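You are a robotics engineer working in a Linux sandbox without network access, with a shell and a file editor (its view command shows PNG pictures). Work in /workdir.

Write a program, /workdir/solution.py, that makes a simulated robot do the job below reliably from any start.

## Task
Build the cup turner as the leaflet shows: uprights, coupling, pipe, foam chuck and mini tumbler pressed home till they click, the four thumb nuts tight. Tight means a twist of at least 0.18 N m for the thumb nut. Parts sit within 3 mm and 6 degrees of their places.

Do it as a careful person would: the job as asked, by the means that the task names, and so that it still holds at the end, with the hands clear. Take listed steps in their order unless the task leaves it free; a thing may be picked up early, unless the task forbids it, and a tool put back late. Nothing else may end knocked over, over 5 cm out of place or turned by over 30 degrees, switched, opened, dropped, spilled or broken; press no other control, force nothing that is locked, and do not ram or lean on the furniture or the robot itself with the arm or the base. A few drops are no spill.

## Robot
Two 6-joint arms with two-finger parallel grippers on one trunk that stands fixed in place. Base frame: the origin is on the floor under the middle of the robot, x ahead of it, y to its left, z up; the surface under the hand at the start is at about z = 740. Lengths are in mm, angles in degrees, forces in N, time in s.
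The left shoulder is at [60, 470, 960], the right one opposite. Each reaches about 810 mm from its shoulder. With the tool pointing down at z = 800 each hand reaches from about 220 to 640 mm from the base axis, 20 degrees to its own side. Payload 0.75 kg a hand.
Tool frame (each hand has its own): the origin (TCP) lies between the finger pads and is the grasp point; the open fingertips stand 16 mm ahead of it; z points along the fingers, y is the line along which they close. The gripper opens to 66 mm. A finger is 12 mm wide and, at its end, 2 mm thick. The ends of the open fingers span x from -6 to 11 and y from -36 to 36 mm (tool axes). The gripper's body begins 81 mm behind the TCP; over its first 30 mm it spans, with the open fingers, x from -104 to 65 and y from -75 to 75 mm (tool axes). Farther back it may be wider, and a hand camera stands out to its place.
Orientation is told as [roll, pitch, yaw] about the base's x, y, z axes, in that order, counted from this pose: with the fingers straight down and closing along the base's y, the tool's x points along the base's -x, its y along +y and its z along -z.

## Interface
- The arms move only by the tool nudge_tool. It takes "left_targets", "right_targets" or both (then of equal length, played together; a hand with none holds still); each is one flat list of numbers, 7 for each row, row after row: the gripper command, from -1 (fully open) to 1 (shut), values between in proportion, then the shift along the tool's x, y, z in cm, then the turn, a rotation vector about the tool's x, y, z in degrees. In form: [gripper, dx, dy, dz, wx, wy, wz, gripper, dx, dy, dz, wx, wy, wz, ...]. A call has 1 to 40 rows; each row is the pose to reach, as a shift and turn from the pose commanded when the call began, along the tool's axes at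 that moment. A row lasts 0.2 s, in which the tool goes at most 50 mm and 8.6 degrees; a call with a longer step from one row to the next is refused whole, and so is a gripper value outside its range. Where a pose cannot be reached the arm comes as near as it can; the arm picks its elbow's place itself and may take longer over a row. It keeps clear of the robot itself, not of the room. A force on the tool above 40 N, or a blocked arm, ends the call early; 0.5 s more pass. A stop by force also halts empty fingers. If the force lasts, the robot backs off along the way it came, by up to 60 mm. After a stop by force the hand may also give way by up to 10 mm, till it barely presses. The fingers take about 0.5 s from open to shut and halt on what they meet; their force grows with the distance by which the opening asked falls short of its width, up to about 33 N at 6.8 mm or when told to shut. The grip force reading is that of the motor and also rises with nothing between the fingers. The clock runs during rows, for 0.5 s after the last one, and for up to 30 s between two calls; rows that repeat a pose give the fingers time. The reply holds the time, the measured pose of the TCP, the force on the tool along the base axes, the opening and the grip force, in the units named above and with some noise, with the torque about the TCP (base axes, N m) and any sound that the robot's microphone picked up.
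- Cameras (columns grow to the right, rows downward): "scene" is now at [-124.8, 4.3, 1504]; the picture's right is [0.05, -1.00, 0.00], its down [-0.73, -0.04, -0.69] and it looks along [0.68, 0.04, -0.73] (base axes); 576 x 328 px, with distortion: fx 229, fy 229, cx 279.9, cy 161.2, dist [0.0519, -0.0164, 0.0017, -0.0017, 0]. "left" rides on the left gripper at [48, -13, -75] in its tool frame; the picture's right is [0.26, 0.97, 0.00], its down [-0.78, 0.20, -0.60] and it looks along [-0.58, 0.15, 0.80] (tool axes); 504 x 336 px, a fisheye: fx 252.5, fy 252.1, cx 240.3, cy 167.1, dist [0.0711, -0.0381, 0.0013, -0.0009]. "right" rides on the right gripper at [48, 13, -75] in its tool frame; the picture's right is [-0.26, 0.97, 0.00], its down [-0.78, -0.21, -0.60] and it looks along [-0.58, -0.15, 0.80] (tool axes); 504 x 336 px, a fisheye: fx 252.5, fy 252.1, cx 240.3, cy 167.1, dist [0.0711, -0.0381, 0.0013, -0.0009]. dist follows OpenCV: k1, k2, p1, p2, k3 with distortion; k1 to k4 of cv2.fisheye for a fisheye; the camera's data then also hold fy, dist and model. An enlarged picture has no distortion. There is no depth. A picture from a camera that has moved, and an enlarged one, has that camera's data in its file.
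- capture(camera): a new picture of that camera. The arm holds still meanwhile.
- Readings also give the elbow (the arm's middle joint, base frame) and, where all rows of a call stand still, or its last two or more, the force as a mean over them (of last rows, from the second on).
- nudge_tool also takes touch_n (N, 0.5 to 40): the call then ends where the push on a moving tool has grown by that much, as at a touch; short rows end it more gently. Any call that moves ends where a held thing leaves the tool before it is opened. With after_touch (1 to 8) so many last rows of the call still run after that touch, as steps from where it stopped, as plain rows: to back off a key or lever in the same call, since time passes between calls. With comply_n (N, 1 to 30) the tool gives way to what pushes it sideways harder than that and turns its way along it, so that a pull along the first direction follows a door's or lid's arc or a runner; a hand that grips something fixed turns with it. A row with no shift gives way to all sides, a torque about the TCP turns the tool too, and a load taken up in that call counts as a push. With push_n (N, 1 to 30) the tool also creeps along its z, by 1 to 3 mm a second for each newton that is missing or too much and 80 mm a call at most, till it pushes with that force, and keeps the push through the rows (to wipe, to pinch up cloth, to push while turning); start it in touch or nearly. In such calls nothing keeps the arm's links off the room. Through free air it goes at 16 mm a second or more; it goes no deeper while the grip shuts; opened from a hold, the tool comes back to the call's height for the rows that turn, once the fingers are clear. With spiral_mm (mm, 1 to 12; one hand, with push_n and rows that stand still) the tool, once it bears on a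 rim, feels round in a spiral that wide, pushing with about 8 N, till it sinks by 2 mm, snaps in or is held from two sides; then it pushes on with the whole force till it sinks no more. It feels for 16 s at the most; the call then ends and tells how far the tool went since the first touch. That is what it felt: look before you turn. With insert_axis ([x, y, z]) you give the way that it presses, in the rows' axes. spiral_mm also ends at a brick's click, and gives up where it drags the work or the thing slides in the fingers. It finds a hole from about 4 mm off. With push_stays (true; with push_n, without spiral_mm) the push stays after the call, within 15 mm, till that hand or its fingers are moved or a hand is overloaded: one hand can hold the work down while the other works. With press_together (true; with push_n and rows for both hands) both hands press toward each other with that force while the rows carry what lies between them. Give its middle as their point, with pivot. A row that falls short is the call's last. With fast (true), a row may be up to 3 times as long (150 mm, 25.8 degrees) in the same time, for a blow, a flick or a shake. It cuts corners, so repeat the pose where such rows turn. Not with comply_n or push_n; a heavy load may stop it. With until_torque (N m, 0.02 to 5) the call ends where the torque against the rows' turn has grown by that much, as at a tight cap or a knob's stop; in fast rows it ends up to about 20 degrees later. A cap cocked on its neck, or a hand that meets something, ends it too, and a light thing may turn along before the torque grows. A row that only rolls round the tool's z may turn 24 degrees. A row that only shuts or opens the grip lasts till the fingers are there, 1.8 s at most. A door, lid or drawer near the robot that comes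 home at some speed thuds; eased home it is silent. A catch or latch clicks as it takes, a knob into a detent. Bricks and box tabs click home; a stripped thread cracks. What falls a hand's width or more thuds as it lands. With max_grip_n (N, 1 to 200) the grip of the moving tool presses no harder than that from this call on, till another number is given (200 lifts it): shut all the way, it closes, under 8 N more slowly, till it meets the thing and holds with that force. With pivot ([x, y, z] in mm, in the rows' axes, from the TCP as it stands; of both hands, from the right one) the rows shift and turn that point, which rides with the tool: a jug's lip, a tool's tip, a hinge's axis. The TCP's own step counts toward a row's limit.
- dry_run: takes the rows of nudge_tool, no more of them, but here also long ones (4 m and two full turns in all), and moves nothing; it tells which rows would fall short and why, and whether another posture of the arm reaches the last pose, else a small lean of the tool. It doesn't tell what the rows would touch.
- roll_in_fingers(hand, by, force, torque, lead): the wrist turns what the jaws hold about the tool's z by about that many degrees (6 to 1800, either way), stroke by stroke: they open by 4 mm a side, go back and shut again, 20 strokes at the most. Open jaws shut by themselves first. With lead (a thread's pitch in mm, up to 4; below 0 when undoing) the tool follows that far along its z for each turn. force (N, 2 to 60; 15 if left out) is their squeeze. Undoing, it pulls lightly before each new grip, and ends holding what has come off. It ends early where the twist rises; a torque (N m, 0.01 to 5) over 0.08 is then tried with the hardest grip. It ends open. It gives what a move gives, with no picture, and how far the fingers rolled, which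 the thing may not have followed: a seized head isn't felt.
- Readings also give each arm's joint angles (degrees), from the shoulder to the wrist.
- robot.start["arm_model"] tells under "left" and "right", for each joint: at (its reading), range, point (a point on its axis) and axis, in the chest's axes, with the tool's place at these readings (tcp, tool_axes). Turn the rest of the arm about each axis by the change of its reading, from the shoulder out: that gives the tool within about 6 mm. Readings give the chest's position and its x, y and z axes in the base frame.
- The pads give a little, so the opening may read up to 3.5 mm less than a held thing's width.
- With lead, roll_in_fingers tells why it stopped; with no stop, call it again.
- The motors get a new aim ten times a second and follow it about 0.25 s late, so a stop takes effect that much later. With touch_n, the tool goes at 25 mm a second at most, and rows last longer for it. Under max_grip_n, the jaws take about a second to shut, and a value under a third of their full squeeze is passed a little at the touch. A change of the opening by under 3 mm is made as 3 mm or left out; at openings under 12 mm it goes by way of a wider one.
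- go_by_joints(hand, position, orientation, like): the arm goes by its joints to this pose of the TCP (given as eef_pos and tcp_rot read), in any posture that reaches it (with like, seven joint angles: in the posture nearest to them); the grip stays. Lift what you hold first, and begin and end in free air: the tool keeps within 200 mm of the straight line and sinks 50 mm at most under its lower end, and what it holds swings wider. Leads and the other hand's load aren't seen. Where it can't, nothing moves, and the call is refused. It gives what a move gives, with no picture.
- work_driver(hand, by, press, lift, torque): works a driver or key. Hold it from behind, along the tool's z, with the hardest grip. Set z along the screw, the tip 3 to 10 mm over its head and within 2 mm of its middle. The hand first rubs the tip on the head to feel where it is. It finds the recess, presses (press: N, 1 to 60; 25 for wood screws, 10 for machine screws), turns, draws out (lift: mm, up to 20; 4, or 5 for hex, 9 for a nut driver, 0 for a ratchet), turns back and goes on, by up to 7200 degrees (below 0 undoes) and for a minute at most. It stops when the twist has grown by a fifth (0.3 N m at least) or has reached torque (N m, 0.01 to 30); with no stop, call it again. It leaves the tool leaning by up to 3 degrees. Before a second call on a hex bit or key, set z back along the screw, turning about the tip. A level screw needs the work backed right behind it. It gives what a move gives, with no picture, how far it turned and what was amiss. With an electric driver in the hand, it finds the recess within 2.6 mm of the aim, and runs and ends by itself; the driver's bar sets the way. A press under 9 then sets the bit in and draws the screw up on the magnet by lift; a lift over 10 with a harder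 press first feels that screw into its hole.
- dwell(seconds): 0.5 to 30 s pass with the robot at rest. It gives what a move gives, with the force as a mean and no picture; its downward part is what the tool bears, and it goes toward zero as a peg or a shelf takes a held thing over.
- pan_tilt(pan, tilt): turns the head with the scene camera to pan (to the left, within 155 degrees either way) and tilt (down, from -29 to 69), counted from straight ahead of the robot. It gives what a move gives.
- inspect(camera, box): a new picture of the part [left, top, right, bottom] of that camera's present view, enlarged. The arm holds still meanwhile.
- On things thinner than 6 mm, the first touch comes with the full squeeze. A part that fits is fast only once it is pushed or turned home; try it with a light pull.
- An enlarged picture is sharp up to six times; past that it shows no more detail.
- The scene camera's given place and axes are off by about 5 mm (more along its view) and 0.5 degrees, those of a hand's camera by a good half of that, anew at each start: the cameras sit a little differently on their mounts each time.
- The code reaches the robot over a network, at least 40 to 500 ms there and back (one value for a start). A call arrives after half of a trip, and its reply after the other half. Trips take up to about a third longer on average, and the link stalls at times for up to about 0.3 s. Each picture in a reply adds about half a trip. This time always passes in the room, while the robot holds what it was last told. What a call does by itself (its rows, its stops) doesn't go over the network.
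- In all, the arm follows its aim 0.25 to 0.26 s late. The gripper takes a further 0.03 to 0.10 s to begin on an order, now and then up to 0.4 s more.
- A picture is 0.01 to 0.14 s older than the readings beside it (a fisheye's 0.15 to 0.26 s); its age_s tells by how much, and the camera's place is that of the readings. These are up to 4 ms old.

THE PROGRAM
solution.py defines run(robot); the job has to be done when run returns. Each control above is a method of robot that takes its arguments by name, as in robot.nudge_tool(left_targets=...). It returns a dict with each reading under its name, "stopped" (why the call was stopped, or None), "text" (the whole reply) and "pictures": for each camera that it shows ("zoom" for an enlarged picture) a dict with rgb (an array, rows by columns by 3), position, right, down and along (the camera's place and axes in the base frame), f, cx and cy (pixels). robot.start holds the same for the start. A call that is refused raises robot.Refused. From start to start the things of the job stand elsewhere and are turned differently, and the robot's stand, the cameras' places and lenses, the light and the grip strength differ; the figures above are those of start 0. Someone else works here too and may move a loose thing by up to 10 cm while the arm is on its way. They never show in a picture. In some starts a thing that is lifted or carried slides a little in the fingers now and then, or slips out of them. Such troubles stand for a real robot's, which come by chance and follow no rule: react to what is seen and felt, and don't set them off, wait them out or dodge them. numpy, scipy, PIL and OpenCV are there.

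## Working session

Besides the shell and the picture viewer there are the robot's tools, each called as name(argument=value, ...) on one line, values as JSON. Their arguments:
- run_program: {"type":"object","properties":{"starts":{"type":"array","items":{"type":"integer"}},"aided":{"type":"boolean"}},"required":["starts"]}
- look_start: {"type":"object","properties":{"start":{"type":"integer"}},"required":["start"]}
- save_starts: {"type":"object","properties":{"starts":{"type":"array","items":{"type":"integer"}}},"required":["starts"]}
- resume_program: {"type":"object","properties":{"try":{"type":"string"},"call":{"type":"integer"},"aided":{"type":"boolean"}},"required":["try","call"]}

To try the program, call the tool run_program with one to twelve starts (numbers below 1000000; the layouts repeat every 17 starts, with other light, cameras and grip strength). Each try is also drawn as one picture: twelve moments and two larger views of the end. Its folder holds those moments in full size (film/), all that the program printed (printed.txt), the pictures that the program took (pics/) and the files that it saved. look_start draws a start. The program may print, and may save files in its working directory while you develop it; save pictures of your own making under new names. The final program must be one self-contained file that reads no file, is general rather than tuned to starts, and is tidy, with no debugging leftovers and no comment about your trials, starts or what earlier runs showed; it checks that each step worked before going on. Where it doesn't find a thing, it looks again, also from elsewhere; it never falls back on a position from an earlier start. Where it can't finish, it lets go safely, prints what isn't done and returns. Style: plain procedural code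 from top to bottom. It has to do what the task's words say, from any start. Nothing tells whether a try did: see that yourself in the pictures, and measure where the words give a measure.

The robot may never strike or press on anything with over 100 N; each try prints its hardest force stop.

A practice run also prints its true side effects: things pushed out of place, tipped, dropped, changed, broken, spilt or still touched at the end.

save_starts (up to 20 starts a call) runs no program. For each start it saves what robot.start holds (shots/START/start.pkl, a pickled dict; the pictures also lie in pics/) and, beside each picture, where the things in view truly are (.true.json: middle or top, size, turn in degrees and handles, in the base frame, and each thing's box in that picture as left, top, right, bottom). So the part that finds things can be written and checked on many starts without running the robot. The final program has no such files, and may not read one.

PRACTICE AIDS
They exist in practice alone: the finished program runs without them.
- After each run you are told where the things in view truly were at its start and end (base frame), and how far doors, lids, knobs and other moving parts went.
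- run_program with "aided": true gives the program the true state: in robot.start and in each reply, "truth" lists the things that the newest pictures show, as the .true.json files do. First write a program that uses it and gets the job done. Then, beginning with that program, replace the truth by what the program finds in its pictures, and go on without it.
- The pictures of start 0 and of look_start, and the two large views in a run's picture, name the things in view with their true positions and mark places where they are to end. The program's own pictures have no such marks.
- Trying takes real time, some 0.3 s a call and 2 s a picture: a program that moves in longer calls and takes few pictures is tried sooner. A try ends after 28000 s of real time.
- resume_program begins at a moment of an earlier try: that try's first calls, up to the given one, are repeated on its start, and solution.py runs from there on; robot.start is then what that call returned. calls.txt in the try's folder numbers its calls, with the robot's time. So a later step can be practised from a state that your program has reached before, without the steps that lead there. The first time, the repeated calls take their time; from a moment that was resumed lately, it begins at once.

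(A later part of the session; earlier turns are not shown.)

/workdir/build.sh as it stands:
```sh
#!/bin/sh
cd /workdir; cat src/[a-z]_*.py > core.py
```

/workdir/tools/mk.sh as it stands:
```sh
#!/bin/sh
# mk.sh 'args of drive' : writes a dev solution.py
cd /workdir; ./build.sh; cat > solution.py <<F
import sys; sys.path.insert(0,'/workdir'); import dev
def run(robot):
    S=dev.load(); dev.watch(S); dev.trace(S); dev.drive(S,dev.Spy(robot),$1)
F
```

```bash
cd /workdir; cat src/h_survey.py src/i_grips.py
```

```text
# ---------------------------------------------------------------- survey and calibration

def new_thing(kind, place=None):
    world["things"].append(dict(kind=kind, pose=place, doubt=doubt_of(8, 3), sure=True, lost=False, misses=[]))
    return world["things"][-1]


def the(kind):
    return next(thing for thing in world["things"] if thing["kind"] == kind)


def wake(robot):
    """Takes over the robot's data and draws both hands back."""
    pictures = robot.start["pictures"]
    world.update(robot=robot, lenses=pictures, table=740.0, front=200.0, wall=700.0, things=[], clicks=0, pops=0)
    world["table shade"] = {}
    for hand in HANDS:
        arms[hand] = dict(offsets=np.zeros(6), friction=np.array([0.14, 0.24, 0.42, 0.15, 0.2, 0.2]), grip=-1.0, held=None, gripped=56,
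                          mount=inverse(read_pose(robot.start, hand)) @ camera_pose(pictures[hand]))
    take_readings(robot.start)
    for hand in HANDS:
        forget_aim(hand)
    for hand in HANDS:
        park(hand)
    take_readings(robot.pan_tilt(pan=0, tilt=50))
    world["scene"] = camera_pose(robot.capture(camera="scene")["pictures"]["scene"])


def survey_table():
    """Finds the table's colour and edges, the leaflet, the base and the trays."""
    views = table_views()
    shade = shades(views[1]["rgb"]).reshape(-1, 3)
    world["table shade"] = dict(scene=np.median(shade[shade[:, 0] < np.percentile(shade[:, 0], 35)], 0))
    grid = np.stack(np.meshgrid(np.arange(150, 600, 2.0), np.arange(-200, 200, 4.0), [world["table"]], indexing="ij"), -1)[:, :, 0]
    pixels = project(views[1], grid)
    bare = (sample(likeness(views[1], "table"), pixels) * in_picture(views[1], pixels)).mean(1)
    world["front"] = grid[np.argmax(cv2.blur(bare, (1, 9)) > 0.5 * bare.max()), 0, 0]
    find(new_thing("base"), views)
    find(new_thing("leaflet"), [snap("scene", around(np.array([800, 100, world["table"] + 100]), 450))])
    trays = [new_thing(kind) for kind in TRAYS]
    for tray, view in zip(trays, views[::2]):
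        find(tray, [view])
        if heading(tray["pose"]) > 0:
            tray["pose"] = tray["pose"] @ turn(Z, 180)
    world["wall"] = middle_of(trays[0])[1] + 340


LANDMARKS = ("base", *TRAYS)
SPREADS = np.r_[([0.8] * 3 + [2.5] * 3 + [2.5] * 3 + [0.3] * 3) * 2, [6] * 3, [0.5] * 3, [20, 20, 5] * 3, 1]


def adopt(x, given):
    """Takes x as the errors in what was given: joint readings, cameras' places, landmarks' places and the table's height."""
    for k, hand in enumerate(HANDS):
        arms[hand].update(offsets=x[12 * k:12 * k + 6], mount=given[hand] @ from_vector(x[12 * k + 6:12 * k + 12]))
    world.update(scene=given["scene"] @ from_vector(x[24:30]), table=given["table"] + x[-1])
    for kind, step in zip(LANDMARKS, x[30:39].reshape(3, 3)):
        the(kind)["pose"] = shift(*(given[kind][:2, 3] + step[:2]), world["table"]) @ turn(Z, heading(given[kind]) + step[2])


def expected_pose(sighting):
    """Where the calibration puts what was sighted, in the frame of its view."""
    camera = sighting["view"]["name"]
    tool = None if camera == "scene" else arm_poses(camera, sighting["read"] + arms[camera]["offsets"])[0]
    eye = world["scene"] if camera == "scene" else tool @ arms[camera]["mount"]
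    return sighting["view"]["camera"] @ inverse(eye) @ (tool if sighting["kind"] == "fingers" else the(sighting["kind"])["pose"])


def measure(sighting, doubt):
    expected = expected_pose(sighting)
    fit = fit_near([sighting["view"]], sighting["model"], expected, doubt)
    floor = doubt_of(0.1, 0.1) if sighting["kind"] == "fingers" else doubt_of(0.4, 0.12 if sighting["kind"] == "base" else 0.3)
    evidence = np.linalg.inv(fit["doubt"] + floor) * np.clip((fit["score"] - 0.3) / 0.4, 0.001, 1) ** 3
    sighting.update(pose=fit["pose"], score=fit["score"], weight=np.linalg.cholesky(evidence).T)


def adjust(x, given, sightings):
    """The errors that explain the sightings best; sightings that disagree with the rest count less."""
    def misfits(x):
        adopt(x, given)
        return np.array([s["weight"] @ step_between(s["pose"], expected_pose(s), s["model"]["middle"]) for s in sightings])

    miss = misfits(x)
    rates = np.stack([misfits(x + 0.01 * nudge) - miss for nudge in np.diag(SPREADS)], -1).reshape(-1, len(x)) / 0.01
    for tolerance in (300, 100, 30, 15, 8, 5, 4, 4):
        weight = np.repeat(1 / (1 + (norm(miss) / tolerance) ** 2), 6)
        x = x - SPREADS * np.linalg.solve(rates.T @ (rates * weight[:, None]) + np.eye(len(x)), rates.T @ (weight * miss.ravel()) + x / SPREADS)
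        miss = misfits(x)
    return x


def calibrate():
    """Looks at the fingers, the base and the trays from postures that differ as much as possible, and solves for the errors."""
    given = dict(scene=world["scene"], table=world["table"], **{hand: arms[hand]["mount"] for hand in HANDS},
                 **{kind: the(kind)["pose"] for kind in LANDMARKS})
    models = {kind: group([(MODELS[part], T) for part, T in [(kind, np.eye(4)), *TRAYS.get(kind, ())] if part != "thumb nut"]) for kind in LANDMARKS}
    x, sightings = np.zeros(len(SPREADS)), []
    for kind in LANDMARKS:
        view = snap("scene", outline_of(models[kind], the(kind)["pose"], 10))
        sightings.append(dict(view=view, kind=kind, model=models[kind]))
        measure(sightings[-1], doubt_of(8, 2))
    for hand in HANDS:
        postures, bare = [joints(hand)], []
        for kind, away in (("base", 330), ("base", 280), ("base", 330), ("base", 280), (hand + " tray", 380)):
            T, q = viewpoints(hand, middle_of(the(kind)), away, 70)
            novelty = norm((q[:, None] - postures) * [1, 1, 1, 1, 1, 0.3]).min(1) - 0.12 * np.abs(q - joints(hand)).max(1)
            travel(hand, T[np.argmax(novelty - 1e3 * (T[:, 2, 3] < world["table"] + 190))], 60)
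            postures.append(joints(hand))
            view = snap(hand, around(apply(tool_pose(hand) @ arms[hand]["mount"], 100 * Z), 80))
            sightings += [dict(view=view, read=arms[hand]["read"], kind="fingers", model=fingers(arms[hand]["opening"])),
                          dict(view=aimed_at(view, the(kind)), read=arms[hand]["read"], kind=kind, model=models[kind])]
            measure(sightings[-2], doubt_of(4, 0.4))
            measure(sightings[-1], doubt_of(18, 3.5) if len(postures) < 4 else doubt_of(9, 1.5))
            x = adjust(x, given, sightings)
            bare.append(shade_around(view, the(kind)))
        world["table shade"][hand] = np.median(np.vstack(bare), 0)
        park(hand)
    for sighting in sightings:
        if sighting["kind"] != "fingers":
            measure(sighting, doubt_of(4, 1))
    adjust(x, given, sightings)
    for kind in LANDMARKS:
        the(kind)["doubt"] = doubt_of((1, 1, 0.3), (0.1, 0.1, 0.3))


def survey_parts():
    """Checks each part's place on its tray, and looks over the table for those that are not there."""
    for tray, stock in TRAYS.items():
        parts = [new_thing(kind, the(tray)["pose"] @ place) for kind, place in stock]
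        view = snap("scene", np.vstack([apply(part["pose"], MODELS[part["kind"]]["corners"]) for part in parts + [the(tray)]]))
        for part in parts:
            model = MODELS[part["kind"]]
            fit = fit_near([aimed_at(view, part)], model, part["pose"], doubt_of((2, 2, 0.5), (0.5, 0.5, 2)))
            tint = likeness(view, part["kind"])[silhouette(view, model, fit["pose"]) > 0].mean()
            part.update(pose=fit["pose"], doubt=fit["doubt"] + doubt_of((2, 2, 0.3), (0.5, 0.5, 1)), sure=part["kind"] != "thumb nut",
                        lost=fit["score"] + 0.3 * min(tint, 0.5) < (0.23 if part["kind"] == "coupling" else 0.42))
    find_lost()


def check_tray(tray):
    """Looks whether a tray has moved; what lies on it has moved along."""
    model, before = MODELS[tray["kind"]], tray["pose"]
    view = aimed_at(snap("scene", outline_of(model, before, 20)), tray)
    fit = fit_near([view], model, before, doubt_of((6, 6, 0.3), (0.1, 0.1, 2)))
    if fit["score"] < 0.3:
        fit = search(view, tray, middle_of(tray), 110, fit)
    after = min(level(fit["pose"]) @ symmetries(tray["kind"]), key=lambda T: abs(wrapped(heading(T) - heading(before))))
    if fit["score"] > 0.3 and norm(step_between(before, after, np.zeros(3)) * [1, 1, 0, 0, 0, 2]) > 4:
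        for thing in standing_things(*mounted()):
            if np.all(np.abs(apply(inverse(before), middle_of(thing))[:2]) < model["high"][:2]):
                thing["pose"] = after @ inverse(before) @ thing["pose"]


def find_lost():
    """Looks for the things that are lost, the largest first. Those that aren't found stay lost."""
    lost = sorted((thing for thing in world["things"] if thing["lost"]), key=lambda thing: -MODELS[thing["kind"]]["radius"])
    views = table_views() if lost else []
    for thing in lost:
        thing.pop("way out", None)
        with contextlib.suppress(Lost):
            find(thing, views, hand_views(middle_of(thing)))
        for hand in HANDS:
            park(hand)


# ---------------------------------------------------------------- choosing grips

STANDOFF = 45.0
LEEWAY = 0.6 + 0.25 * GRIPPER[:, 3]


def grips_at(point, closing, width, depth, best, spread=180, firm=True, cost=0.0, pad=FINGER_X):
    """Grips that close along an axis at a point, with the fingertips some depth past it. They come from the best
    direction or up to spread degrees beside it; only firm ones will do for fitting the part."""
    grips = []
    for angle, side in itertools.product(range(-min(spread, 165), spread + 1, 15), SIDES):
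        ahead = spin(closing, angle) @ best
        R = np.c_[np.cross(side * closing, ahead), side * closing, ahead]
        grips.append(dict(tool=pose(R, point - R @ [pad, 0, FINGER_TIP - depth]), width=width, firm=firm, cost=cost + abs(angle) / 60))
    return grips


def clamp_grips(half, height, beside):
    return (grips_at((0, 0, height - 5), X, 2 * half, 3, -Z, 60)
            + grips_at((0, beside, height / 2), X, 2 * half, 4, -Z, firm=False)
            + [grip for y in (beside, 42) for grip in grips_at((0, y, height / 2), Z, height, 4, -Y, 135, False)])


def upright_grips(half):
    return (grips_at((0, 0, 57), X, 2 * half, 3, -Z, 45) + grips_at((0, 28, 39), X, 2 * half, 4, -Y, firm=False)
            + grips_at((0, STUD_Y, AXIS_HEIGHT + 16), Y, 6, 5, -Z, 90, False, 1))


def rod_grips(radius, places, depth, spread=45, **options):
    """Grips across a round part. Those from which the hand's camera faces its open end are better."""
    return [dict(grip, cost=grip["cost"] + 0.3 * k + 3 * (grip["tool"][2, 0] < 0))
            for k, z in enumerate(places) for grip in grips_at((0, 0, z), Y, 2 * radius, depth, X, spread, **options)]


GRIPS = {
    "base": [grip for x, s, (beside, deep) in itertools.product((PIPE_X, MOTOR_X), SIDES, ((0, 11), (-4, 7), (4, 7)))
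             for grip in grips_at((x + beside, s * 47.7, BASE_TOP - deep), Y, 34.6, 0, -Z, 45, cost=abs(x) / 4.5 + abs(beside) / 2)]
            + grips_at((-150.7, 0, BASE_TOP - 10), X, 18.6, 2, -Z, 45, cost=28),
    "cord peg": grips_at((0, 0, 60), Y, 8, 8, -Z, 90) + grips_at((0, 0, 50), Y, 8, 2.5, X, 15, False, 1),
    "drip pan": grips_at((0, 0, 11), Y, 56, 2, -Z, 45) + grips_at((0, 0, 8), Y, 56, 2, Z, 45, False)
                + grips_at((42, 0, 9), Y, 56, 2, -X, 90, False),
    "motor upright": upright_grips(16),
    "pipe upright": upright_grips(10),
    "motor": grips_at((-14, 0, 11), Z, 22, 5, X, 45) + rod_grips(25, [11], 6, 180, firm=False),
    "motor clamp": clamp_grips(16, 36, 34),
    "pipe clamp": clamp_grips(10, 22, 24),
    "washer": grips_at((0, 0, 1.5), Y, 16.4, 3.5, -Z, 15) + grips_at((0, 0, 1.5), Y, 16.4, 0.3, -Z, 0, cost=2),
    "thumb nut": grips_at((0, 0, 12), Y, 27, 5, -Z, 0, pad=0) + grips_at((0, 0, 12), Y, 27, 3, -Z, firm=False)
                 + grips_at((0, 0, 12), X, 31, 3, -Z, firm=False, cost=1) + grips_at((0, 0, 2), X, 16, 2.2, Z, 60, False, 1),
    "coupling": rod_grips(9, [12], 5) + rod_grips(7.5, [28], 3.5) + rod_grips(9, [12], 3, 180, firm=False),
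    "pipe": rod_grips(13.3, [10], 6) + rod_grips(10.7, [122, 140, 100, 45, 174], 6, firm=False),
    "foam chuck": rod_grips(22, [22], 7) + rod_grips(22, [20], 5, 180, firm=False),
    "tumbler": rod_grips(27, [56, 41], 7) + rod_grips(27, [63, 19], 5, 180, firm=False),
}


# Where along a part two hands can meet to hand it over.
DIVIDES = {"cord peg": (35, 25), "pipe": (92, 66), "thumb nut": (5.6,)}


def symmetries(kind):
    count = SYMMETRY.get(kind, 1)
    turns = turn(Z, np.arange(count) * 360 / count)
    return np.r_[turns, turns @ turn(X, 180, MODELS[kind]["middle"])] if kind in ("cord peg", "washer") else turns


def open_width(grip):
    return min(grip["width"] + 14, 66)


def fits_part(kind, grip):
    """Whether the open gripper can come to a grip without meeting the part itself."""
    centres = apply(grip["tool"] @ shift(np.outer([0, 10, 20, 35], -Z)), gripper_points(open_width(grip)))
    return (distance(MODELS[kind], centres) - GRIPPER[:, 3] > 0.5 * LEEWAY).all()


GRIPS = {kind: [grip for grip in grips if fits_part(kind, grip)] for kind, grips in GRIPS.items()}


def tool_costs(hand, tools, openings, way_out, things, divide=None):
    """How awkward it is for a hand to come to each tool pose and leave by a way, or the reverse; infinite where it can't.
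    Where two hands meet, each keeps to its side of y = divide."""
    costs = np.zeros(len(tools)) if divide is not None else (angle_between(tools[:, :3, 2], -Z) / 40) ** 2
    room, leeway = np.full(len(tools), 20.0), np.full(len(tools), 4.0)
    checks = [(0, 0), (STANDOFF, 0), (0, 1), (10, 0), (25, 0), (0, 0.01), (0, 0.25), (0, 0.6)]
    k = np.arange(len(tools))
    for back, out in checks:
        if len(k):
            room[k] = np.minimum(room[k], joint_room(joints_for(hand, shift(out * way_out) @ tools[k] @ shift(0, 0, -back))))
            k = k[room[k] > 0]
    for back, out in checks:
        points = GRIPPER[:, :3] + GRIPPER[:, 4:] * Y * (openings[k, None, None] - 10 * bool(out))
        centres = apply(shift(out * way_out) @ tools[k] @ shift(0, 0, -back), points)
        gap = gaps(centres, GRIPPER[:, 3], things, 20)
        if divide is not None:
            gap = np.minimum(gap, np.sign(SHOULDERS[hand][1]) * (centres[..., 1] - divide) - GRIPPER[:, 3])
        leeway[k] = np.minimum(leeway[k], (gap / LEEWAY).min(1, initial=4))
        k = k[leeway[k] > 0.9]
    costs[k] += 4 / leeway[k] - 1 + 12 / (room[k] + 3)
    return np.where(np.isin(np.arange(len(tools)), k), costs, np.inf)


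def grip_costs(hand, thing, grips, place):
    """For each grip, the least cost of it with the thing at a place, and the tool's pose for that."""
    tools = place["pose"] @ symmetries(thing["kind"]) @ np.array([grip["tool"] for grip in grips])[:, None]
    openings = np.repeat([open_width(grip) for grip in grips], tools.shape[1])
    flat = tools.reshape(-1, 4, 4)
    costs = tool_costs(hand, flat, openings, place["way out"], standing_things(thing), place.get("divide"))
    costs = (costs + np.abs(joints_for(hand, flat) - joints(hand)).max(1) / 300).reshape(tools.shape[:2])
    return costs.min(1) + [grip["cost"] / 2 for grip in grips], tools[np.arange(len(grips)), costs.argmin(1)]


def free_spots(thing):
    """Level places on the table or the base with room for a thing: for both hands, for each, and some more of each sort."""
    base, size = the("base"), np.sort(MODELS[thing["kind"]]["high"] - MODELS[thing["kind"]]["low"])[-1] / 2
    grid = np.array(list(itertools.product(np.arange(world["front"] + size + 20, 700, 12), np.arange(-500, 600, 12), [world["table"]])))
    if size < 20:
        grid = np.r_[grid, apply(base["pose"], list(itertools.product(range(-100, 150, 8), (-53, 53), [BASE_TOP])))]
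    things = standing_things(thing)
    ring = np.c_[arc((0, 0), size + 2, 0, 330, 12), np.full(12, 7.5)]
    grid = grid[gaps(grid[:, None] + np.r_[ring, ring * [0.5, 0.5, 1]], 0, things, 10).min(1) > 3]
    heights = np.array([30, 60, 100, 140.0])
    room = gaps(grid[:, None] + heights[:, None] * Z, 0.5 * heights + 5, things, 20).min(1)
    reaches = np.array([norm((grid - SHOULDERS[hand])[:, :2]) for hand in HANDS]).T
    spots = []
    for limits in ((550, 570), (430, 2000), (2000, 430), (540, 660), (680, 540)) * 3 * bool(len(grid)):
        crowding = np.sum([norm(grid - spot) < 30 for spot in spots], 0)
        spots.append(grid[np.argmin(np.maximum(reaches - limits, 0).max(1) - np.minimum(0.5 * room, 4 * room) + 1e3 * crowding + 0.02 * reaches.sum(1))])
    return spots


def stopovers(thing):
    """Places where a thing can change grips, in lots of rising effort: in the air between the hands, or set down."""
    kind, model = thing["kind"], MODELS[thing["kind"]]
    if kind in DIVIDES and (kind != "thumb nut" or thing["pose"][2, 2] < 0.9):
        yield [{"pose": shift(world["front"] + inward, 0, world["table"] + 200) @ turn(X, a) @ shift(0, 0, -z), "way out": 10 * Z,
                "divide": 0, "cost": 3 - inward / 30} for inward in (90, 40, -10) for a in (90, -90) for z in DIVIDES[kind]]
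    spots = free_spots(thing)
    for rests, some in ((RESTS[kind][:1], spots[:5]), (RESTS[kind][1:], spots[:3]), (RESTS[kind][:1], spots[5:])):
        lot = []
        for spot, R in itertools.product(some, rest_orientations(kind, 30, rests)):
            low = apply(R, model["hull"] - model["middle"])[:, 2].min()
            lot.append(dict(pose=shift(spot - low * Z) @ R @ shift(-model["middle"]), cost=1, **{"way out": 25 * Z}))
        yield lot


def lying_place(thing):
    return thing.get("stopover") or {"pose": thing["pose"], "way out": thing.get("way out", 25 * Z)}


def easiest_grip(thing):
    """The hand, the grip and the tool's pose with which a thing is best taken where it lies, or None."""
    grips = GRIPS[thing["kind"]]
    costs, tools = zip(*[grip_costs(hand, thing, grips, lying_place(thing)) for hand in HANDS])
    h, g = np.unravel_index(np.argmin(costs), np.shape(costs))
    return (HANDS[h], grips[g], tools[h][g]) if np.isfinite(costs[h][g]) else None


def plan(thing, seat):
    """The next leg of the best way to bring a thing to its seat: a hand, its grip, and the place and tool pose
    at which that hand takes the thing or, if it holds it already, to which it brings it."""
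    holder = next((hand for hand in HANDS if arms[hand]["held"] is thing), None)
    grips = GRIPS[thing["kind"]] + ([dict(thing["grip"], tool=inverse(thing["in hand"]))] if holder else [])
    unfit = np.where([grip["firm"] for grip in grips], 0, np.inf)
    here, places, costs, tools = lying_place(thing), [], [], []
    for lot in itertools.chain([[here, seat]], stopovers(thing)):
        for place in lot:
            options = [grip_costs(hand, thing, grips, place) for hand in HANDS]
            places.append(place), costs.append([option[0] for option in options]), tools.append([option[1] for option in options])
        reach = np.array(costs)
        bring = np.full(reach.shape, np.inf)
        bring[1] = reach[1] + unfit
        for _ in range(4):
            take = (reach + bring.min(0))[..., :len(GRIPS[thing["kind"]])]
            for k, place in enumerate(places[2:], 2):
                onward = take[k].min(1)
                bring[k] = reach[k] + 6 + place["cost"] + (onward[::-1, None] if "divide" in place else onward.min())
        if holder and "divide" not in here:
            h = HANDS.index(holder)
            k = bring[:, h, -1].argmin()
            if np.isfinite(bring[k, h, -1]):
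                return holder, grips[-1], places[k], tools[k][h][-1]
        else:
            take[0, [hand == holder for hand in HANDS]] = np.inf
            h, g = np.unravel_index(take[0].argmin(), take[0].shape)
            if np.isfinite(take[0, h, g]):
                return HANDS[h], grips[g], here, tools[0][h][g]
    raise OutOfReach(f"no grip on the {thing['kind']} leads to its place")
```

```bash
cd /workdir; cat src/j_handle.py src/k_base.py
```

```text
# ---------------------------------------------------------------- handling things

SOFT_GRIPS = {"foam chuck": 36.0}       # the opening to ask for, where the full squeeze would flatten a thing


def level(T):
    return shift(*T[:2, 3], world["table"]) @ turn(Z, heading(T))


def missed(thing, how="is not where it was"):
    thing["misses"].append(middle_of(thing))
    return Lost(f"the {thing['kind']} {how}", thing)


def fit_base(view, doubt=2.0):
    """The pose of the base, with all that is on it, as a view shows it. Where it was found again, a poorer fit will do."""
    base, fits = the("base"), []
    for spread in (doubt, 4 * doubt):
        fits.append(fit_near([aimed_at(view, base, *mounted())], model_of(base), level(base["pose"]),
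                             doubt_of((spread, spread, 1.5), (0.4, 0.4, spread / 2.5))))
        if fits[-1]["score"] > 0.42:
            break
    best = fits[-1] if merit(fits[-1]) > merit(fits[0]) + 0.06 else fits[0]
    if best["score"] < (0.25 if misses_near(base, middle_of(base)) or best["surprise"] < 4 and best is fits[0] else 0.4):
        raise missed(base)
    return best["pose"]


def look_at(hand, thing):
    """Tells from the hand's camera how a loose thing lies."""
    model, middle = MODELS[thing["kind"]], middle_of(thing)
    if thing["kind"] == "base":
        put(thing, fit_base(snap(hand, around(apply(tool_pose(hand), (STANDOFF + 25) * Z), 100)), 3))
        return
    view = snap(hand, outline_of(model, thing["pose"], 12))
    fit = fit_near([aimed_at(view, thing)], model, thing["pose"], thing["doubt"] + doubt_of((2.5, 2.5, 1.0), 1))
    if "stopover" not in thing and (fit["score"] < 0.45 or not thing["sure"]):
        fit = search(view, thing, middle, 15, dict(fit, surprise=fit["surprise"] - 12 * thing["sure"]))
    if fit["score"] < (0.24 if misses_near(thing, middle) or "stopover" in thing else 0.33):
        raise missed(thing)
    thing.update(pose=fit["pose"], doubt=fit["doubt"], sure=True)


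def fit_held(hand, views):
    """Tells how the held thing sits in the fingers. It is taken to have slid only if that explains the views much better."""
    thing, tool = arms[hand]["held"], tool_pose(hand)
    pinch = np.cross(middle_of(thing) - apply(tool, [FINGER_X, 0, FINGER_TIP - 4]), tool[:3, 1])
    swing = np.r_[-np.radians(pinch), tool[:3, 1]]
    best = dict(score=0.2)
    for slip, gain, enough in ((1, 0, 1), (4, 0.1, 0.6), (9, 0.15, 0.4)):
        if best["score"] < enough:
            doubt = doubt_of((1.2 * slip, 0.3, 1.2 * slip), (0.8, 0.3, 0.8), tool) + np.outer(swing, swing) * (2 * slip) ** 2
            fit = fit_near([aimed_at(view, thing) for view in views], MODELS[thing["kind"]], thing["pose"], doubt)
            best = fit if fit["score"] > best["score"] + gain else best
    if "pose" in best:
        thing.update({"pose": best["pose"], "in hand": inverse(tool) @ best["pose"]})


def holds(hand, kind, grip):
    """Whether the shut fingers stand as far apart as the grip should keep them."""
    return grip["width"] / 2 < arms[hand]["opening"] < grip["width"] + 4 and arms[hand]["squeeze"] > 1.2


def check_hold(hand):
    thing = arms[hand]["held"]
    if not holds(hand, thing["kind"], thing["grip"]):
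        arms[hand]["held"] = None
        thing.pop("stopover", None)
        raise Lost(f"the {thing['kind']} slipped out", thing)


def let_go(hand):
    """Opens the fingers a little and draws them back."""
    width, arms[hand]["held"] = arms[hand]["gripped"], None
    set_opening(hand, min(width + 10, 66))
    glide(hand, tool_pose(hand) @ shift(0, 0, -STANDOFF), 80)


def take(hand, thing, grip, tool, way_out):
    """Looks at a thing from just before a grip and takes it. Where it lies other than thought, it is only looked at."""
    G = inverse(thing["pose"]) @ tool
    arms[hand]["grip"] = 1 - open_width(grip) / 33
    travel(hand, tool @ shift(0, 0, -STANDOFF))
    look_at(hand, thing)
    tools = thing["pose"] @ symmetries(thing["kind"]) @ G
    steps = np.array([step_between(tool, T, np.zeros(3)) for T in tools])
    best = np.argmin(norm(steps))
    if norm(steps[best, :3]) > 12 or norm(steps[best, 3:]) > 14:
        return
    tool = tools[best]
    try:
        settle(hand, tool @ shift(0, 0, -18), TIP, tool[:3, 2], 1.5, 3)
        glide(hand, tool, 50)
        settle(hand, tool, TIP, tool[:3, 2], 1.0, 1.0)
    except Setback as setback:
        raise missed(thing, f"was not reached, as {setback}") from setback
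    miss = to_vector(inverse(tool_pose(hand)) @ tool)
    set_opening(hand, SOFT_GRIPS.get(thing["kind"], 0))
    if not holds(hand, thing["kind"], grip):
        set_opening(hand, open_width(grip))
        glide(hand, tool @ shift(0, 0, -STANDOFF))
        raise missed(thing, "was missed by the fingers")
    thing.update({"grip": grip, "in hand": from_vector(miss * [1, 0, 1, 0, 1, 0]) @ inverse(tool) @ thing["pose"]})
    arms[hand].update(held=thing, gripped=grip["width"])
    thing.pop("seat", None)
    if thing.pop("stopover", None):
        let_go(other(hand))
    elif way_out.any():
        glide(hand, shift(way_out) @ tool_pose(hand), 50)
        check_hold(hand)
    thing.pop("way out", None)


def set_down(hand, place, tool):
    """Brings the held thing to a stopover: holds it out for the other hand, or stands it on the ground."""
    thing = arms[hand]["held"]
    goal = tool @ thing["in hand"]
    travel(hand, shift(place["way out"]) @ tool)
    check_hold(hand)
    fit_held(hand, [snap(hand, outline_of(MODELS[thing["kind"]], thing["pose"], 6))])
    if "divide" in place:
        thing.update(stopover=dict(place, pose=thing["pose"]), doubt=doubt_of(2, 1))
        return
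    tool = goal @ inverse(thing["in hand"])
    settle(hand, shift(4 * Z) @ tool, apply(thing["in hand"], MODELS[thing["kind"]]["middle"]), Z, 1.5, 1.2)
    glide(hand, shift(-Z) @ tool, 20, False)
    let_go(hand)
    thing.update(doubt=doubt_of((1.5, 1.5, 0.5), 3))


def put_away(hand):
    """Sets down what a hand holds, wherever there is room for it."""
    thing = arms[hand]["held"]
    for place in itertools.chain.from_iterable(stopovers(thing)) if thing else ():
        (cost,), (tool,) = grip_costs(hand, thing, [dict(thing["grip"], tool=inverse(thing["in hand"]))], place)
        if np.isfinite(cost) and "divide" not in place:
            thing.pop("stopover", None)
            set_down(hand, place, tool)
            return


def in_the_way(thing):
    """The loose part that keeps the hands from a thing, if there is one."""
    if any(arm["held"] for arm in arms.values()) or easiest_grip(thing):
        return None
    for part in standing_things(thing, the("base"), *mounted()):
        if part["kind"] in GRIPS and easiest_grip(part):
            place, part["pose"] = part["pose"], None
            freed, part["pose"] = easiest_grip(thing), place
            if freed:
                return part
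    return None


def set_aside(part):
    hand, grip, tool = easiest_grip(part)
    make_room(hand)
    take(hand, part, grip, tool, 25 * Z)
    put_away(hand)


def bring(thing, seat):
    """Gets a thing into a hand with a grip that fits its seat; gives the hand and its pose at the seat."""
    for _ in range(14):
        if part := in_the_way(thing):
            set_aside(part)
            continue
        hand, grip, place, tool = plan(thing, seat)
        if "stopover" not in thing:
            make_room(hand)
        if place is seat:
            return hand, tool
        if arms[hand]["held"] is thing:
            set_down(hand, place, tool)
        else:
            take(hand, thing, grip, tool, place["way out"])
    raise Setback(f"the {thing['kind']} could not be brought to its place")


def make_room(hand):
    if not arms[other(hand)]["held"]:
        park(other(hand))


# ---------------------------------------------------------------- moving the base to where both hands reach it

# Distances from a shoulder that are easy and just possible for fitting a part, and the cost of handing it over.
REACHES = {"thumb nut": (535, 570, 1), "washer": (550, 615, 20), "cord peg": (570, 720, 3), "pipe": (570, 700, 3)}
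SLIDING_COST = 5.0
BASE_RIM = np.array([(x, y, 5.0) for x in np.linspace(-160, 160, 23) for y in np.linspace(-65, 65, 9) if abs(x) == 160 or abs(y) == 65])


def on_table(x, y, angle):
    x, y, angle = np.broadcast_arrays(x, y, angle)
    return pose(spin(Z, angle), np.stack([x, y, np.full(x.shape, world["table"])], -1))


def crowding(places):
    """How much the base would be in the way of other things at each of some places; parts matter less than the rest."""
    things = standing_things(the("base"), *mounted())
    fixed = [thing for thing in things if thing["kind"] in ("leaflet", *TRAYS)]
    rim = apply(places, BASE_RIM)
    return (sum(weight * (12 - gaps(rim, 0, some, 12, False).min(-1)) for weight, some in ((4, fixed), (1, things)))
            + np.maximum(TRUNK_FRONT + 20 - rim[..., 0].min(-1), 0))


def reach_cost(seat, places):
    """How awkward a seat is to reach with the base at each of some places, for the hand beside the part's tray or the other one."""
    kind = seat["kind"]
    easy, farthest, handover = REACHES.get(kind, (560, 680, 20))
    costs = []
    for hand in HANDS:
        away = norm((apply(places @ seat["place"], MODELS[kind]["middle"] * (kind != "pipe" or hand == "right")) - SHOULDERS[hand])[:, :2])
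        costs.append(7 * (np.maximum(away - easy, 0) / (farthest - easy)) ** 2 + 20 * (away > farthest)
                     + handover * all(kind != stocked for stocked, _ in TRAYS[hand + " tray"]))
    shunned = [20 * (norm(places[:, :2, 3] - spot) < 20) for spot in seat["shunned"]]
    return np.min(costs, 0) + np.sum(shunned, 0)


def station(seats):
    """Where the base is best for the first of the seats still to fill, given that sliding it is an effort too.
    It stands across the robot, with its motor end on the left."""
    x, y = np.array(list(itertools.product(world["front"] + np.arange(62, 140, 8), np.arange(-200, 300, 6)))).T
    places = np.r_[[the("base")["pose"]], on_table(x, y, -90)]
    crowded = crowding(places)
    drawbacks = 0.1 * crowded + 20 * (crowded > 35)
    drawbacks[0] = min(drawbacks[0], 0.3) + 50 * (abs(wrapped(heading(places[0]) + 90)) > 8 or places[0, 0, 3] < world["front"] + 50)
    total = np.zeros(len(places))
    for seat in reversed(seats):
        total = reach_cost(seat, places) + drawbacks + 0.002 * places[:, 0, 3] + np.minimum(total, total.min() + SLIDING_COST)
    return places[np.argmin(total + SLIDING_COST * (np.arange(len(places)) > 0))]


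def base_route(goal):
    """Places that lead the base to its goal: it slides, turns where there is room, and slides again."""
    start = the("base")["pose"]
    angle = wrapped(heading(goal) - heading(start))
    ends = np.array([[*start[:2, 3], heading(start)], [*goal[:2, 3], heading(start)]])
    routes = []
    for by in (angle, angle - 360 * np.sign(angle)):
        last = ends[1] + [0, 0, by]
        routes.append([ends[0], last])
        for x, y in itertools.product(goal[0, 3] + np.arange(0, 151, 50), goal[1, 3] + np.arange(-90, 91, 30)):
            routes.append([ends[0], [x, y, ends[0, 2]], [x, y, last[2]], last])
    paths = [np.vstack([np.linspace(a, b, int(norm(np.subtract(b, a) * [1, 1, 2]) / 12) + 2) for a, b in itertools.pairwise(route)]) for route in routes]
    stretch = [np.maximum(np.min([norm(path[:, :2] - shoulder[:2]) for shoulder in SHOULDERS.values()], 0) - 510, 0) for path in paths]
    costs = [len(path) + crowding(on_table(*path.T)).sum() + beyond[1:] @ np.abs(np.diff(path[:, 2])) / 400 for path, beyond in zip(paths, stretch)]
    return on_table(*paths[np.argmin(costs)].T)


def base_grips():
    """Grips on the walls of the base's mortises, on the uprights that stand in it and on the clamps that are screwed to them."""
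    nuts = sum(part["kind"] == "thumb nut" for part in mounted())
    fast = ["motor upright", "pipe upright"] + ["motor clamp", "pipe clamp"][:nuts // 2]
    return GRIPS["base"] + [dict(grip, tool=part["on base"] @ grip["tool"]) for part in mounted() if part["kind"] in fast
                            for grip in GRIPS[part["kind"]] if grip["firm"]]


def reachable_count(hand, tools):
    """How many of the tool poses, from the first on, an arm can pass through in one go."""
    q = joints_for(hand, tools)
    fine = (joint_room(q) > 2) & np.r_[True, np.abs(np.diff(q, axis=0)).max(1) < 25]
    fine &= arm_gaps(hand, q, 40, standing_things(the("base"), *mounted()), None, 6).min(1) > 3
    return np.argmin(np.r_[fine, False])


def move_base(seats):
    """Brings the base to its station, grip by grip. While it is light it is carried, later it is slid."""
    base = the("base")
    lift = shift(0, 0, 15 if len(mounted()) < 4 else 2)
    if base["lost"]:
        raise Setback("the base was not found")
    for _ in range(10):
        put(base, level(base["pose"]))
        goal = station(seats)
        if norm(step_between(base["pose"], goal, np.zeros(3))) < 1:
            return
        for hand in HANDS:
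            put_away(hand)
        route, grips, options = base_route(goal), base_grips(), []
        tools = np.array([grip["tool"] for grip in grips])
        for hand in HANDS:
            costs = tool_costs(hand, base["pose"] @ tools, np.array([open_width(grip) for grip in grips]), np.zeros(3), standing_things(base))
            options += [(cost + grip["cost"] - 30 * reachable_count(hand, lift @ route @ grip["tool"]) / len(route), hand, grip)
                        for cost, grip in zip(costs, grips) if np.isfinite(cost)]
        if not options:
            raise Setback("no hand reaches the base")
        _, hand, grip = min(options, key=lambda option: option[0])
        make_room(hand)
        take(hand, base, grip, base["pose"] @ grip["tool"], np.zeros(3))
        if arms[hand]["held"]:
            tools = route @ inverse(base["in hand"])
            tools = tools[:max(reachable_count(hand, lift @ tools), 1)]
            glide(hand, lift @ tool_pose(hand), 40, False)
            follow(hand, np.vstack([joints(hand), joints_for(hand, lift @ tools[1:])]), 100, False)
            glide(hand, tools[-1], 30, False)
            let_go(hand)
            look_at(hand, base)
    raise Setback("the base could not be brought within reach")
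```

```bash
cd /workdir; cat src/l_fit.py src/m_run.py
```

```text
# ---------------------------------------------------------------- fitting parts

AXIS_Z = BASE_TOP + AXIS_HEIGHT
DOWNWARD, ENDWISE = -Z, -X
HOLDING_DOWN, TIGHT = 20.0, 0.33
BRACING_SPOTS = [(MOTOR_X, 0, AXIS_Z + 36)] + [(x, s * 52, BASE_TOP) for x in (-151, 90, 120, 152) for s in SIDES]


def seat_pose(seat):
    return the("base")["pose"] @ seat["place"]


def seat_way(seat):
    return the("base")["pose"][:3, :3] @ seat["way"]


def seated(thing, seat):
    """Of the poses in which a thing sits in its seat, the one nearest to its own."""
    options = seat_pose(seat) @ symmetries(thing["kind"])
    best = options[norm(to_vector(options @ inverse(thing["pose"]))[:, 3:]).argmin()]
    if SYMMETRY.get(thing["kind"], 1) > 2:
        return pose(aligning(thing["pose"][:3, 2], best[:3, 2])[:3, :3] @ thing["pose"][:3, :3], best[:3, 3])
    return best


def way_out_of(seat):
    return -(seat["depth"] + 2.5 - seat["short"]) * seat_way(seat) + 14 * Z


def entered(thing, seat):
    """Whether a thing is past the mouth of its seat."""
    miss, way = step_between(thing["pose"], seated(thing, seat), np.zeros(3)), seat_way(seat)
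    return -8 < miss[:3] @ way < seat["depth"] - 1 and norm(np.cross(miss[:3], way)) < 4 and norm(miss[3:]) < 10


def clicks_owed():
    """How many of the push fits on the base have not clicked, or have popped out since."""
    return sum(part["seat"]["click"] for part in mounted()) - world["clicks"] + world["pops"]


def look_at_seat(hand, seat):
    """Tells how the held thing stands to its seat. For long things the scene camera helps."""
    thing = arms[hand]["held"]
    model = MODELS[thing["kind"]]
    points = np.r_[outline_of(model, thing["pose"], 5), around(seat_pose(seat)[:3, 3] - seat["depth"] * seat_way(seat), 50)]
    views = [snap(hand, points)]
    put(the("base"), fit_base(views[0]))
    if model["radius"] > 50:
        view = snap("scene", np.r_[points, outline_of(MODELS["base"], the("base")["pose"], 0)])
        views.append(dict(view, camera=the("base")["pose"] @ inverse(fit_base(view)) @ view["camera"]))
    fit_held(hand, views)


def line_up(hand, seat):
    """Brings the held thing to the mouth of its seat; gives the tool's pose at the seat and the tool's point that leads."""
    thing = arms[hand]["held"]
    inside, taken = entered(thing, seat), thing["in hand"]
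    for _ in range(4):
        check_hold(hand)
        look_at_seat(hand, seat)
        way, askew = seat_way(seat), turn(the("base")["pose"][:3, 1], -seat["lean"], seat_pose(seat)[:3, 3])
        goal = askew @ seated(thing, seat) @ inverse(thing["in hand"])
        mouth, lead = shift(-(seat["depth"] + 2.5) * way) @ goal, apply(inverse(goal), seat_pose(seat)[:3, 3])
        miss = step_between(tool_pose(hand), mouth, lead)
        slid = norm(step_between(taken, thing["in hand"], MODELS[thing["kind"]]["middle"]) * [1, 1, 1, 0.6, 0.6, 0.6]) > 5
        if slid and np.isinf(tool_costs(hand, goal[None], np.array([open_width(thing["grip"])]), way_out_of(seat), standing_things())[0]):
            raise Setback(f"the {thing['kind']} has slid in the fingers")
        if inside or norm(np.cross(miss[:3], way)) < 1.5 * seat["play"] and abs(miss[:3] @ way) < 3 and norm(miss[3:]) < 2:
            break
        if norm(miss[:2]) > 5 or norm(miss[3:]) > 5:
            glide(hand, shift(8 * Z) @ mouth, 60)
        settle(hand, mouth, lead, way, seat["play"], 1.8)
    return goal, lead


def push_through(hand, path, lead, force, helper):
    """Goes through rows of joint angles while the leading point pushes with a force. A helping hand pushes back."""
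    aims = aims_for(hand, path)[0] + strain(hand, lead, force)
    aims = {hand: np.vstack([aims, aims[-1]])}
    if helper and force.any():
        aims[helper] = [push_aim(helper, TIP, -0.7 * force - HOLDING_DOWN * Z)]
    send(aims)


def work_in(hand, seat, goal, lead, helper):
    """Goes along the seat's way in short steps till the part is down or clicks. Where it is held up, it pushes harder,
    and at the mouth it feels round. Gives the distance left."""
    way, force, stuck, held = seat_way(seat), 0, False, arms[hand]["held"]
    end, most = (-8, 28) if seat["click"] else (seat["short"], 8)
    left = step_between(tool_pose(hand), goal, lead)[:3] @ way
    while left > end and force <= most and -arms[hand]["force"] @ way < 33 and clicks_owed() > -bool(held):
        stride = 2.5 if stuck else 10 if 13 < left < seat["depth"] - 5 and force <= 4 else 5
        target = shift(-max(left - stride, min(end - 3, left - 2)) * way) @ goal
        push_through(hand, paced(hand, straight_line(hand, tool_pose(hand), target), 30), lead, force * way, helper)
        before, left = left, step_between(tool_pose(hand), goal, lead)[:3] @ way
        stuck = before - left < 0.3 * stride
        force += 4 * stuck
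        if stuck and held and left > max(seat["depth"] - 5, end) and force <= 16:
            ring = np.c_[arc((0, 0), min(1 + force / 4, 4), 0, 396, 12), np.zeros(12)] @ aligning(Z, way)[:3, :3].T
            push_through(hand, joints_for(hand, shift(np.r_[ring, [0 * way]] + (1 - left) * way) @ goal), lead, force * way, helper)
            left = step_between(tool_pose(hand), goal, lead)[:3] @ way
    send({hand: [resting_aim(hand, joints(hand))] * 2 for hand in (hand, helper or hand)})
    return left


def screw_on(hand):
    """Runs the gripped nut down in strokes of the wrist, then tightens it in short steps till the wrist bears enough twist."""
    arm = arms[hand]
    down = arm["read"][5] < 130 and roll(hand, 20, 0, 6, until_torque=0.1)
    for _ in range(28):
        if arm["read"][5] > (150 if down else 100):
            roll(hand, -60 if down else -60 * ((arm["read"][5] + 165) // 60), 41)
        if not down:
            down = roll(hand, 150 - arm["read"][5], 0, until_torque=0.1)
            continue
        roll(hand, np.clip(100 * (TIGHT + arm["twist"]), 4, 10), 0, 4)
        if -arm["twist"] > TIGHT:
            return
    raise Setback("the thumb nut does not get tight")


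def poise(hand, spots, way, beside):
    """Brings shut fingers before one of some spots of the build, the first if it can, clear of the other arm in some postures.
    Gives the tool's pose with its tip on the spot."""
    tools = shift(apply(the("base")["pose"], spots))[:, None] @ leaning_tools() @ shift(-TIP)
    costs = (np.minimum(np.arange(len(spots)), 1)[:, None] + angle_between(tools[..., :3, 2], -Z) / 30).ravel()
    tools = tools.reshape(-1, 4, 4)
    q = joints_for(hand, shift(-7 * way) @ tools)
    k = np.flatnonzero(np.minimum(joint_room(q), joint_room(joints_for(hand, shift(-20 * way) @ tools))) > 4)
    room = np.min([(arm_gaps(hand, q[k], 0, standing_things(), None, 25, posture) / np.r_[LEEWAY, [8] * 7]).min(1, initial=3)
                   for posture in beside], 0) if len(k) else [0]
    if max(room) < 0.9:
        raise OutOfReach(f"the {hand} hand finds no place to press on")
    tool = tools[k[np.argmin(costs[k] + np.abs(q[k] - joints(hand)).max(1) / 200 + 6 / np.maximum(room, 1e-3))]]
    arms[hand]["grip"] = 0.95
    travel(hand, shift(-20 * way) @ tool)
    return tool


def hold_down(hand, beside):
    glide(hand, shift(-2 * Z) @ poise(hand, BRACING_SPOTS, -Z, beside), 30, False)
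    for share in (0.4, 1):
        send({hand: [push_aim(hand, TIP, -share * HOLDING_DOWN * Z)] * 2})


def nearer_hand(point):
    return min(HANDS, key=lambda hand: norm((point - SHOULDERS[hand])[:2]))


def press_home(seat):
    """Presses with the fingertips on what stands out farthest over a push fit."""
    way, spots = seat_way(seat), []
    for aside in (0 * Y, 31 * Y, -31 * Y) if seat["way"] is DOWNWARD else (0 * Z, 9 * Z):
        line = seat["place"][:3, 3] + aside - np.outer(np.arange(260, 0, -0.5), seat["way"])
        spots.append(line[np.argmax(gaps(apply(the("base")["pose"], line), 0, mounted(), 2, False) < 0)])
    hand = nearer_hand(apply(the("base")["pose"], spots[0]))
    helper = other(hand) if seat["way"] is ENDWISE else None
    make_room(hand)
    tool = poise(hand, spots, way, [joints(other(hand))])
    if helper:
        hold_down(helper, [joints(hand), joints_for(hand, tool)])
    work_in(hand, dict(seat, depth=0), shift(min(seat["depth"] / 3, 12) * way) @ tool, TIP, helper)
    glide(hand, shift(-20 * way) @ tool, 50)
    if helper:
        glide(helper, shift(30 * Z) @ tool_pose(helper))


def attach(thing, T):
    thing["on base"] = inverse(the("base")["pose"]) @ T
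    put(the("base"), the("base")["pose"])


def fit_part(thing, seat):
    """Brings a thing into its seat and lets go; a nut is screwed tight first."""
    hand, tool = bring(thing, {"pose": shift(-seat["short"] * seat_way(seat)) @ seat_pose(seat), "way out": way_out_of(seat)})
    before = shift(way_out_of(seat)) @ tool
    if not entered(thing, seat):
        travel(hand, before)
    helper = other(hand) if seat["way"] is ENDWISE else None
    if helper:
        hold_down(helper, joints_for(hand, np.array([tool, before])))
    goal, lead = line_up(hand, seat)
    left = work_in(hand, seat, goal, lead, helper)
    check_hold(hand)
    clicked = clicks_owed() < 0
    if not clicked and left > max(seat["short"] + 5, 0.4 * seat["depth"]):
        glide(hand, shift(-(seat["depth"] + 6) * seat_way(seat)) @ goal, 40)
        raise Setback(f"the {thing['kind']} did not go in")
    arms[hand]["held"] = None
    thing.update(seat=seat, slack=thing["kind"] == "thumb nut")
    attach(thing, shift(-max(left, 3) * seat_way(seat) * (seat["click"] and not clicked)) @ seated(thing, seat))
    if thing["slack"]:
        screw_on(hand)
        thing["slack"] = False
    let_go(hand)
    if helper:
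        glide(helper, shift(30 * Z) @ tool_pose(helper))


def look_in_seat(thing, seat):
    """Fits a thing that was let go in its seat: from where the hand is and, if it isn't seen there, from two more sides."""
    model, way, sights, best = MODELS[thing["kind"]], seat_way(seat), [], dict(NO_FIT, pose=thing["pose"])
    hand = min(HANDS, key=lambda hand: norm(tool_pose(hand)[:3, 3] - middle_of(thing)))
    for again in range(3):
        if again or norm(tool_pose(hand)[:3, 3] - middle_of(thing)) > model["radius"] + 90:
            hand = nearer_hand(middle_of(thing))
            make_room(hand)
            T, q = viewpoints(hand, middle_of(thing), 170 + model["radius"], 25)
            along = (T @ arms[hand]["mount"])[:, :3, 2]
            novelty = np.min([np.minimum(angle_between(along, sight), 40) for sight in [way, *sights]], 0)
            travel(hand, T[np.argmax(novelty - np.abs(q - joints(hand)).max(1) / 10)])
        view = snap(hand, outline_of(model, thing["pose"], 40))
        sights.append(view["camera"][:3, 2])
        put(the("base"), fit_base(view))
        doubt = doubt_of((0.7, 0.7, 2.5), (2, 2, 20 if thing["kind"] == "thumb nut" else 2), aligning(Z, way))
        fit = fit_near([aimed_at(view, thing)], model, seated(thing, seat), doubt)
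        miss = step_between(seated(thing, seat), fit["pose"], model["middle"])
        if fit["score"] > 0.27 and miss[:3] @ way > -2.6 and norm(np.cross(miss[:3], way)) < 2.6 and norm(miss[3:]) < 5:
            return dict(fit, pose=shift(-(miss[:3] @ way) * way) @ fit["pose"], sits=True)
        best = max(best, fit, key=merit)
    return dict(best, sits=False)


def spare(seat):
    """The part for a seat: the one that is there or in a hand already, else the one that has given the least trouble."""
    parts = [thing for thing in world["things"] if thing["kind"] == seat["kind"] and thing.get("seat", seat) is seat]
    return min(parts, key=lambda part: ("seat" not in part, all(arm["held"] is not part for arm in arms.values()), part["lost"], len(part["misses"])))


def mount(seat):
    """Fits the part of a seat and checks it. If it is not home, it is left to be taken again."""
    thing = spare(seat)
    for needed in (thing, the("base")):
        if needed["lost"]:
            raise Setback(f"the {needed['kind']} was not found")
    if "on base" not in thing:
        fit_part(thing, seat)
    for push_fit in [seat] * seat["click"] + [part["seat"] for part in mounted() if part["seat"]["click"]][:3]:
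        if clicks_owed() > 0:
            press_home(push_fit)
    if seat["click"] and clicks_owed() <= 0:
        attach(thing, seated(thing, seat))
        return
    fit = look_in_seat(thing, seat)
    if fit["sits"] and not seat["click"] and not thing["slack"]:
        attach(thing, fit["pose"])
        return
    del thing["on base"]
    threaded = thing["kind"] == "thumb nut" and entered(dict(thing, pose=fit["pose"]), seat)
    thing.update({"pose": fit["pose"], "doubt": doubt_of(2, 2), "way out": -(seat["depth"] + 6) * seat_way(seat) * (not threaded)})
    raise Setback(f"the {thing['kind']} is not home") if fit["score"] > 0.27 else missed(thing)


# ---------------------------------------------------------------- the job

def new_seat(kind, place, depth, way=DOWNWARD, click=False, play=0.7, short=0.8, lean=0.0):
    """Where a part goes on the base. It goes in along a way for some depth, with some play, and is let go a little short.
    A lean holds its far end up meanwhile."""
    return dict(kind=kind, place=place, depth=depth, way=way, click=click, play=play, short=short, lean=lean, shunned=[])


def clamped(x, clamp, height, stud):
    """The seats of a clamp, its washers and its nuts."""
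    return ([new_seat(clamp, shift(x, 0, AXIS_Z), stud)]
            + [new_seat("washer", shift(x, s * STUD_Y, AXIS_Z + height), stud - height, short=4) for s in SIDES]
            + [new_seat("thumb nut", shift(x, s * STUD_Y, AXIS_Z + height + 3), stud - height - 3, short=4) for s in SIDES])


SEATS = [
    *[new_seat("cord peg", shift(PEG_X, s * PEG_Y, 6.7), BASE_TOP - 6.7) for s in SIDES],
    new_seat("drip pan", shift(PAN_X, 0, BASE_TOP), 4, play=1),
    new_seat("motor upright", shift(MOTOR_X, 0, BASE_TOP), TENON, click=True),
    new_seat("pipe upright", shift(PIPE_X, 0, BASE_TOP), TENON, click=True),
    new_seat("motor", shift(MOTOR_X - 11, 0, AXIS_Z) @ LYING, 25),
    *clamped(MOTOR_X, "motor clamp", 36, 53),
    new_seat("coupling", shift(-107, 0, AXIS_Z - 0.7) @ LYING, 13, ENDWISE, True),
    new_seat("pipe", shift(-87, 0, AXIS_Z - 0.7) @ LYING, 13, ENDWISE, True, lean=2),
    *clamped(PIPE_X, "pipe clamp", 22, 39),
    new_seat("foam chuck", shift(68.5, 0, AXIS_Z) @ LYING, 30, ENDWISE, True, 1),
    new_seat("tumbler", shift(35.5, 0, AXIS_Z) @ LYING, 77, ENDWISE, True, 1),
]


def survey():
    world["things"].clear()
    survey_table()
    calibrate()
    survey_parts()


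def draw_back(hand):
    """Takes the strain off an arm. Unless it has a part in its fingers, it lets go and leaves what it is close to."""
    arm = arms[hand]
    relax(hand)
    if arm["held"] and arm["held"]["kind"] != "base":
        with contextlib.suppress(Lost):
            check_hold(hand)
            return
    if arm["held"] or arm["squeeze"] > 8 and arm["opening"] > 4:
        let_go(hand)
    elif arm_gaps(hand, joints(hand)[None], arm["opening"], standing_things()).min() < 8:
        glide(hand, tool_pose(hand) @ shift(0, 0, -25), 60)


def regroup():
    """After a setback: frees the hands and looks for what is lost."""
    for hand in HANDS:
        with contextlib.suppress(Setback):
            draw_back(hand)
    if any(thing["lost"] for thing in world["things"]) or not any(arm["held"] for arm in arms.values()):
        for hand in HANDS:
            park(hand)
    if any(thing["lost"] for thing in world["things"]) and len(world["table shade"]) > 2:
        for kind in TRAYS:
            check_tray(the(kind))
        find_lost()


def persist(step, *arguments, tries=8):
    for attempt in range(tries):
        try:
            if attempt:
                regroup()
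            return step(*arguments)
        except Setback as setback:
            print(f"Setback: {setback}.")
    raise Setback(f"it failed {tries} times")


def next_step(seats):
    """Fills the first of the seats. A place of the base from which that proves out of reach is shunned from then on."""
    if "seat" not in spare(seats[0]):
        move_base(seats)
    try:
        mount(seats[0])
    except OutOfReach:
        seats[0]["shunned"].append(the("base")["pose"][:2, 3])
        raise


def run(robot):
    undone = list(SEATS)
    try:
        wake(robot)
        persist(survey, tries=3)
        while undone:
            persist(next_step, undone)
            undone.pop(0)
    except (Setback, robot.Refused) as reason:
        print(f"Giving up, as {reason}.")
    for step, hand in itertools.product((draw_back, put_away, park), HANDS):
        with contextlib.suppress(Setback, robot.Refused):
            step(hand)
    if undone or clicks_owed() > 0:
        print("Not done:", ", ".join(seat["kind"] for seat in undone) or "a push fit has not clicked")
    else:
        print("The cup turner is built.")
```

```bash
cd /workdir; nproc; tools/mk.sh 'last=20'; cat solution.py
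```

```text
2
import sys; sys.path.insert(0,'/workdir'); import dev
def run(robot):
    S=dev.load(); dev.watch(S); dev.trace(S); dev.drive(S,dev.Spy(robot),last=20)
```

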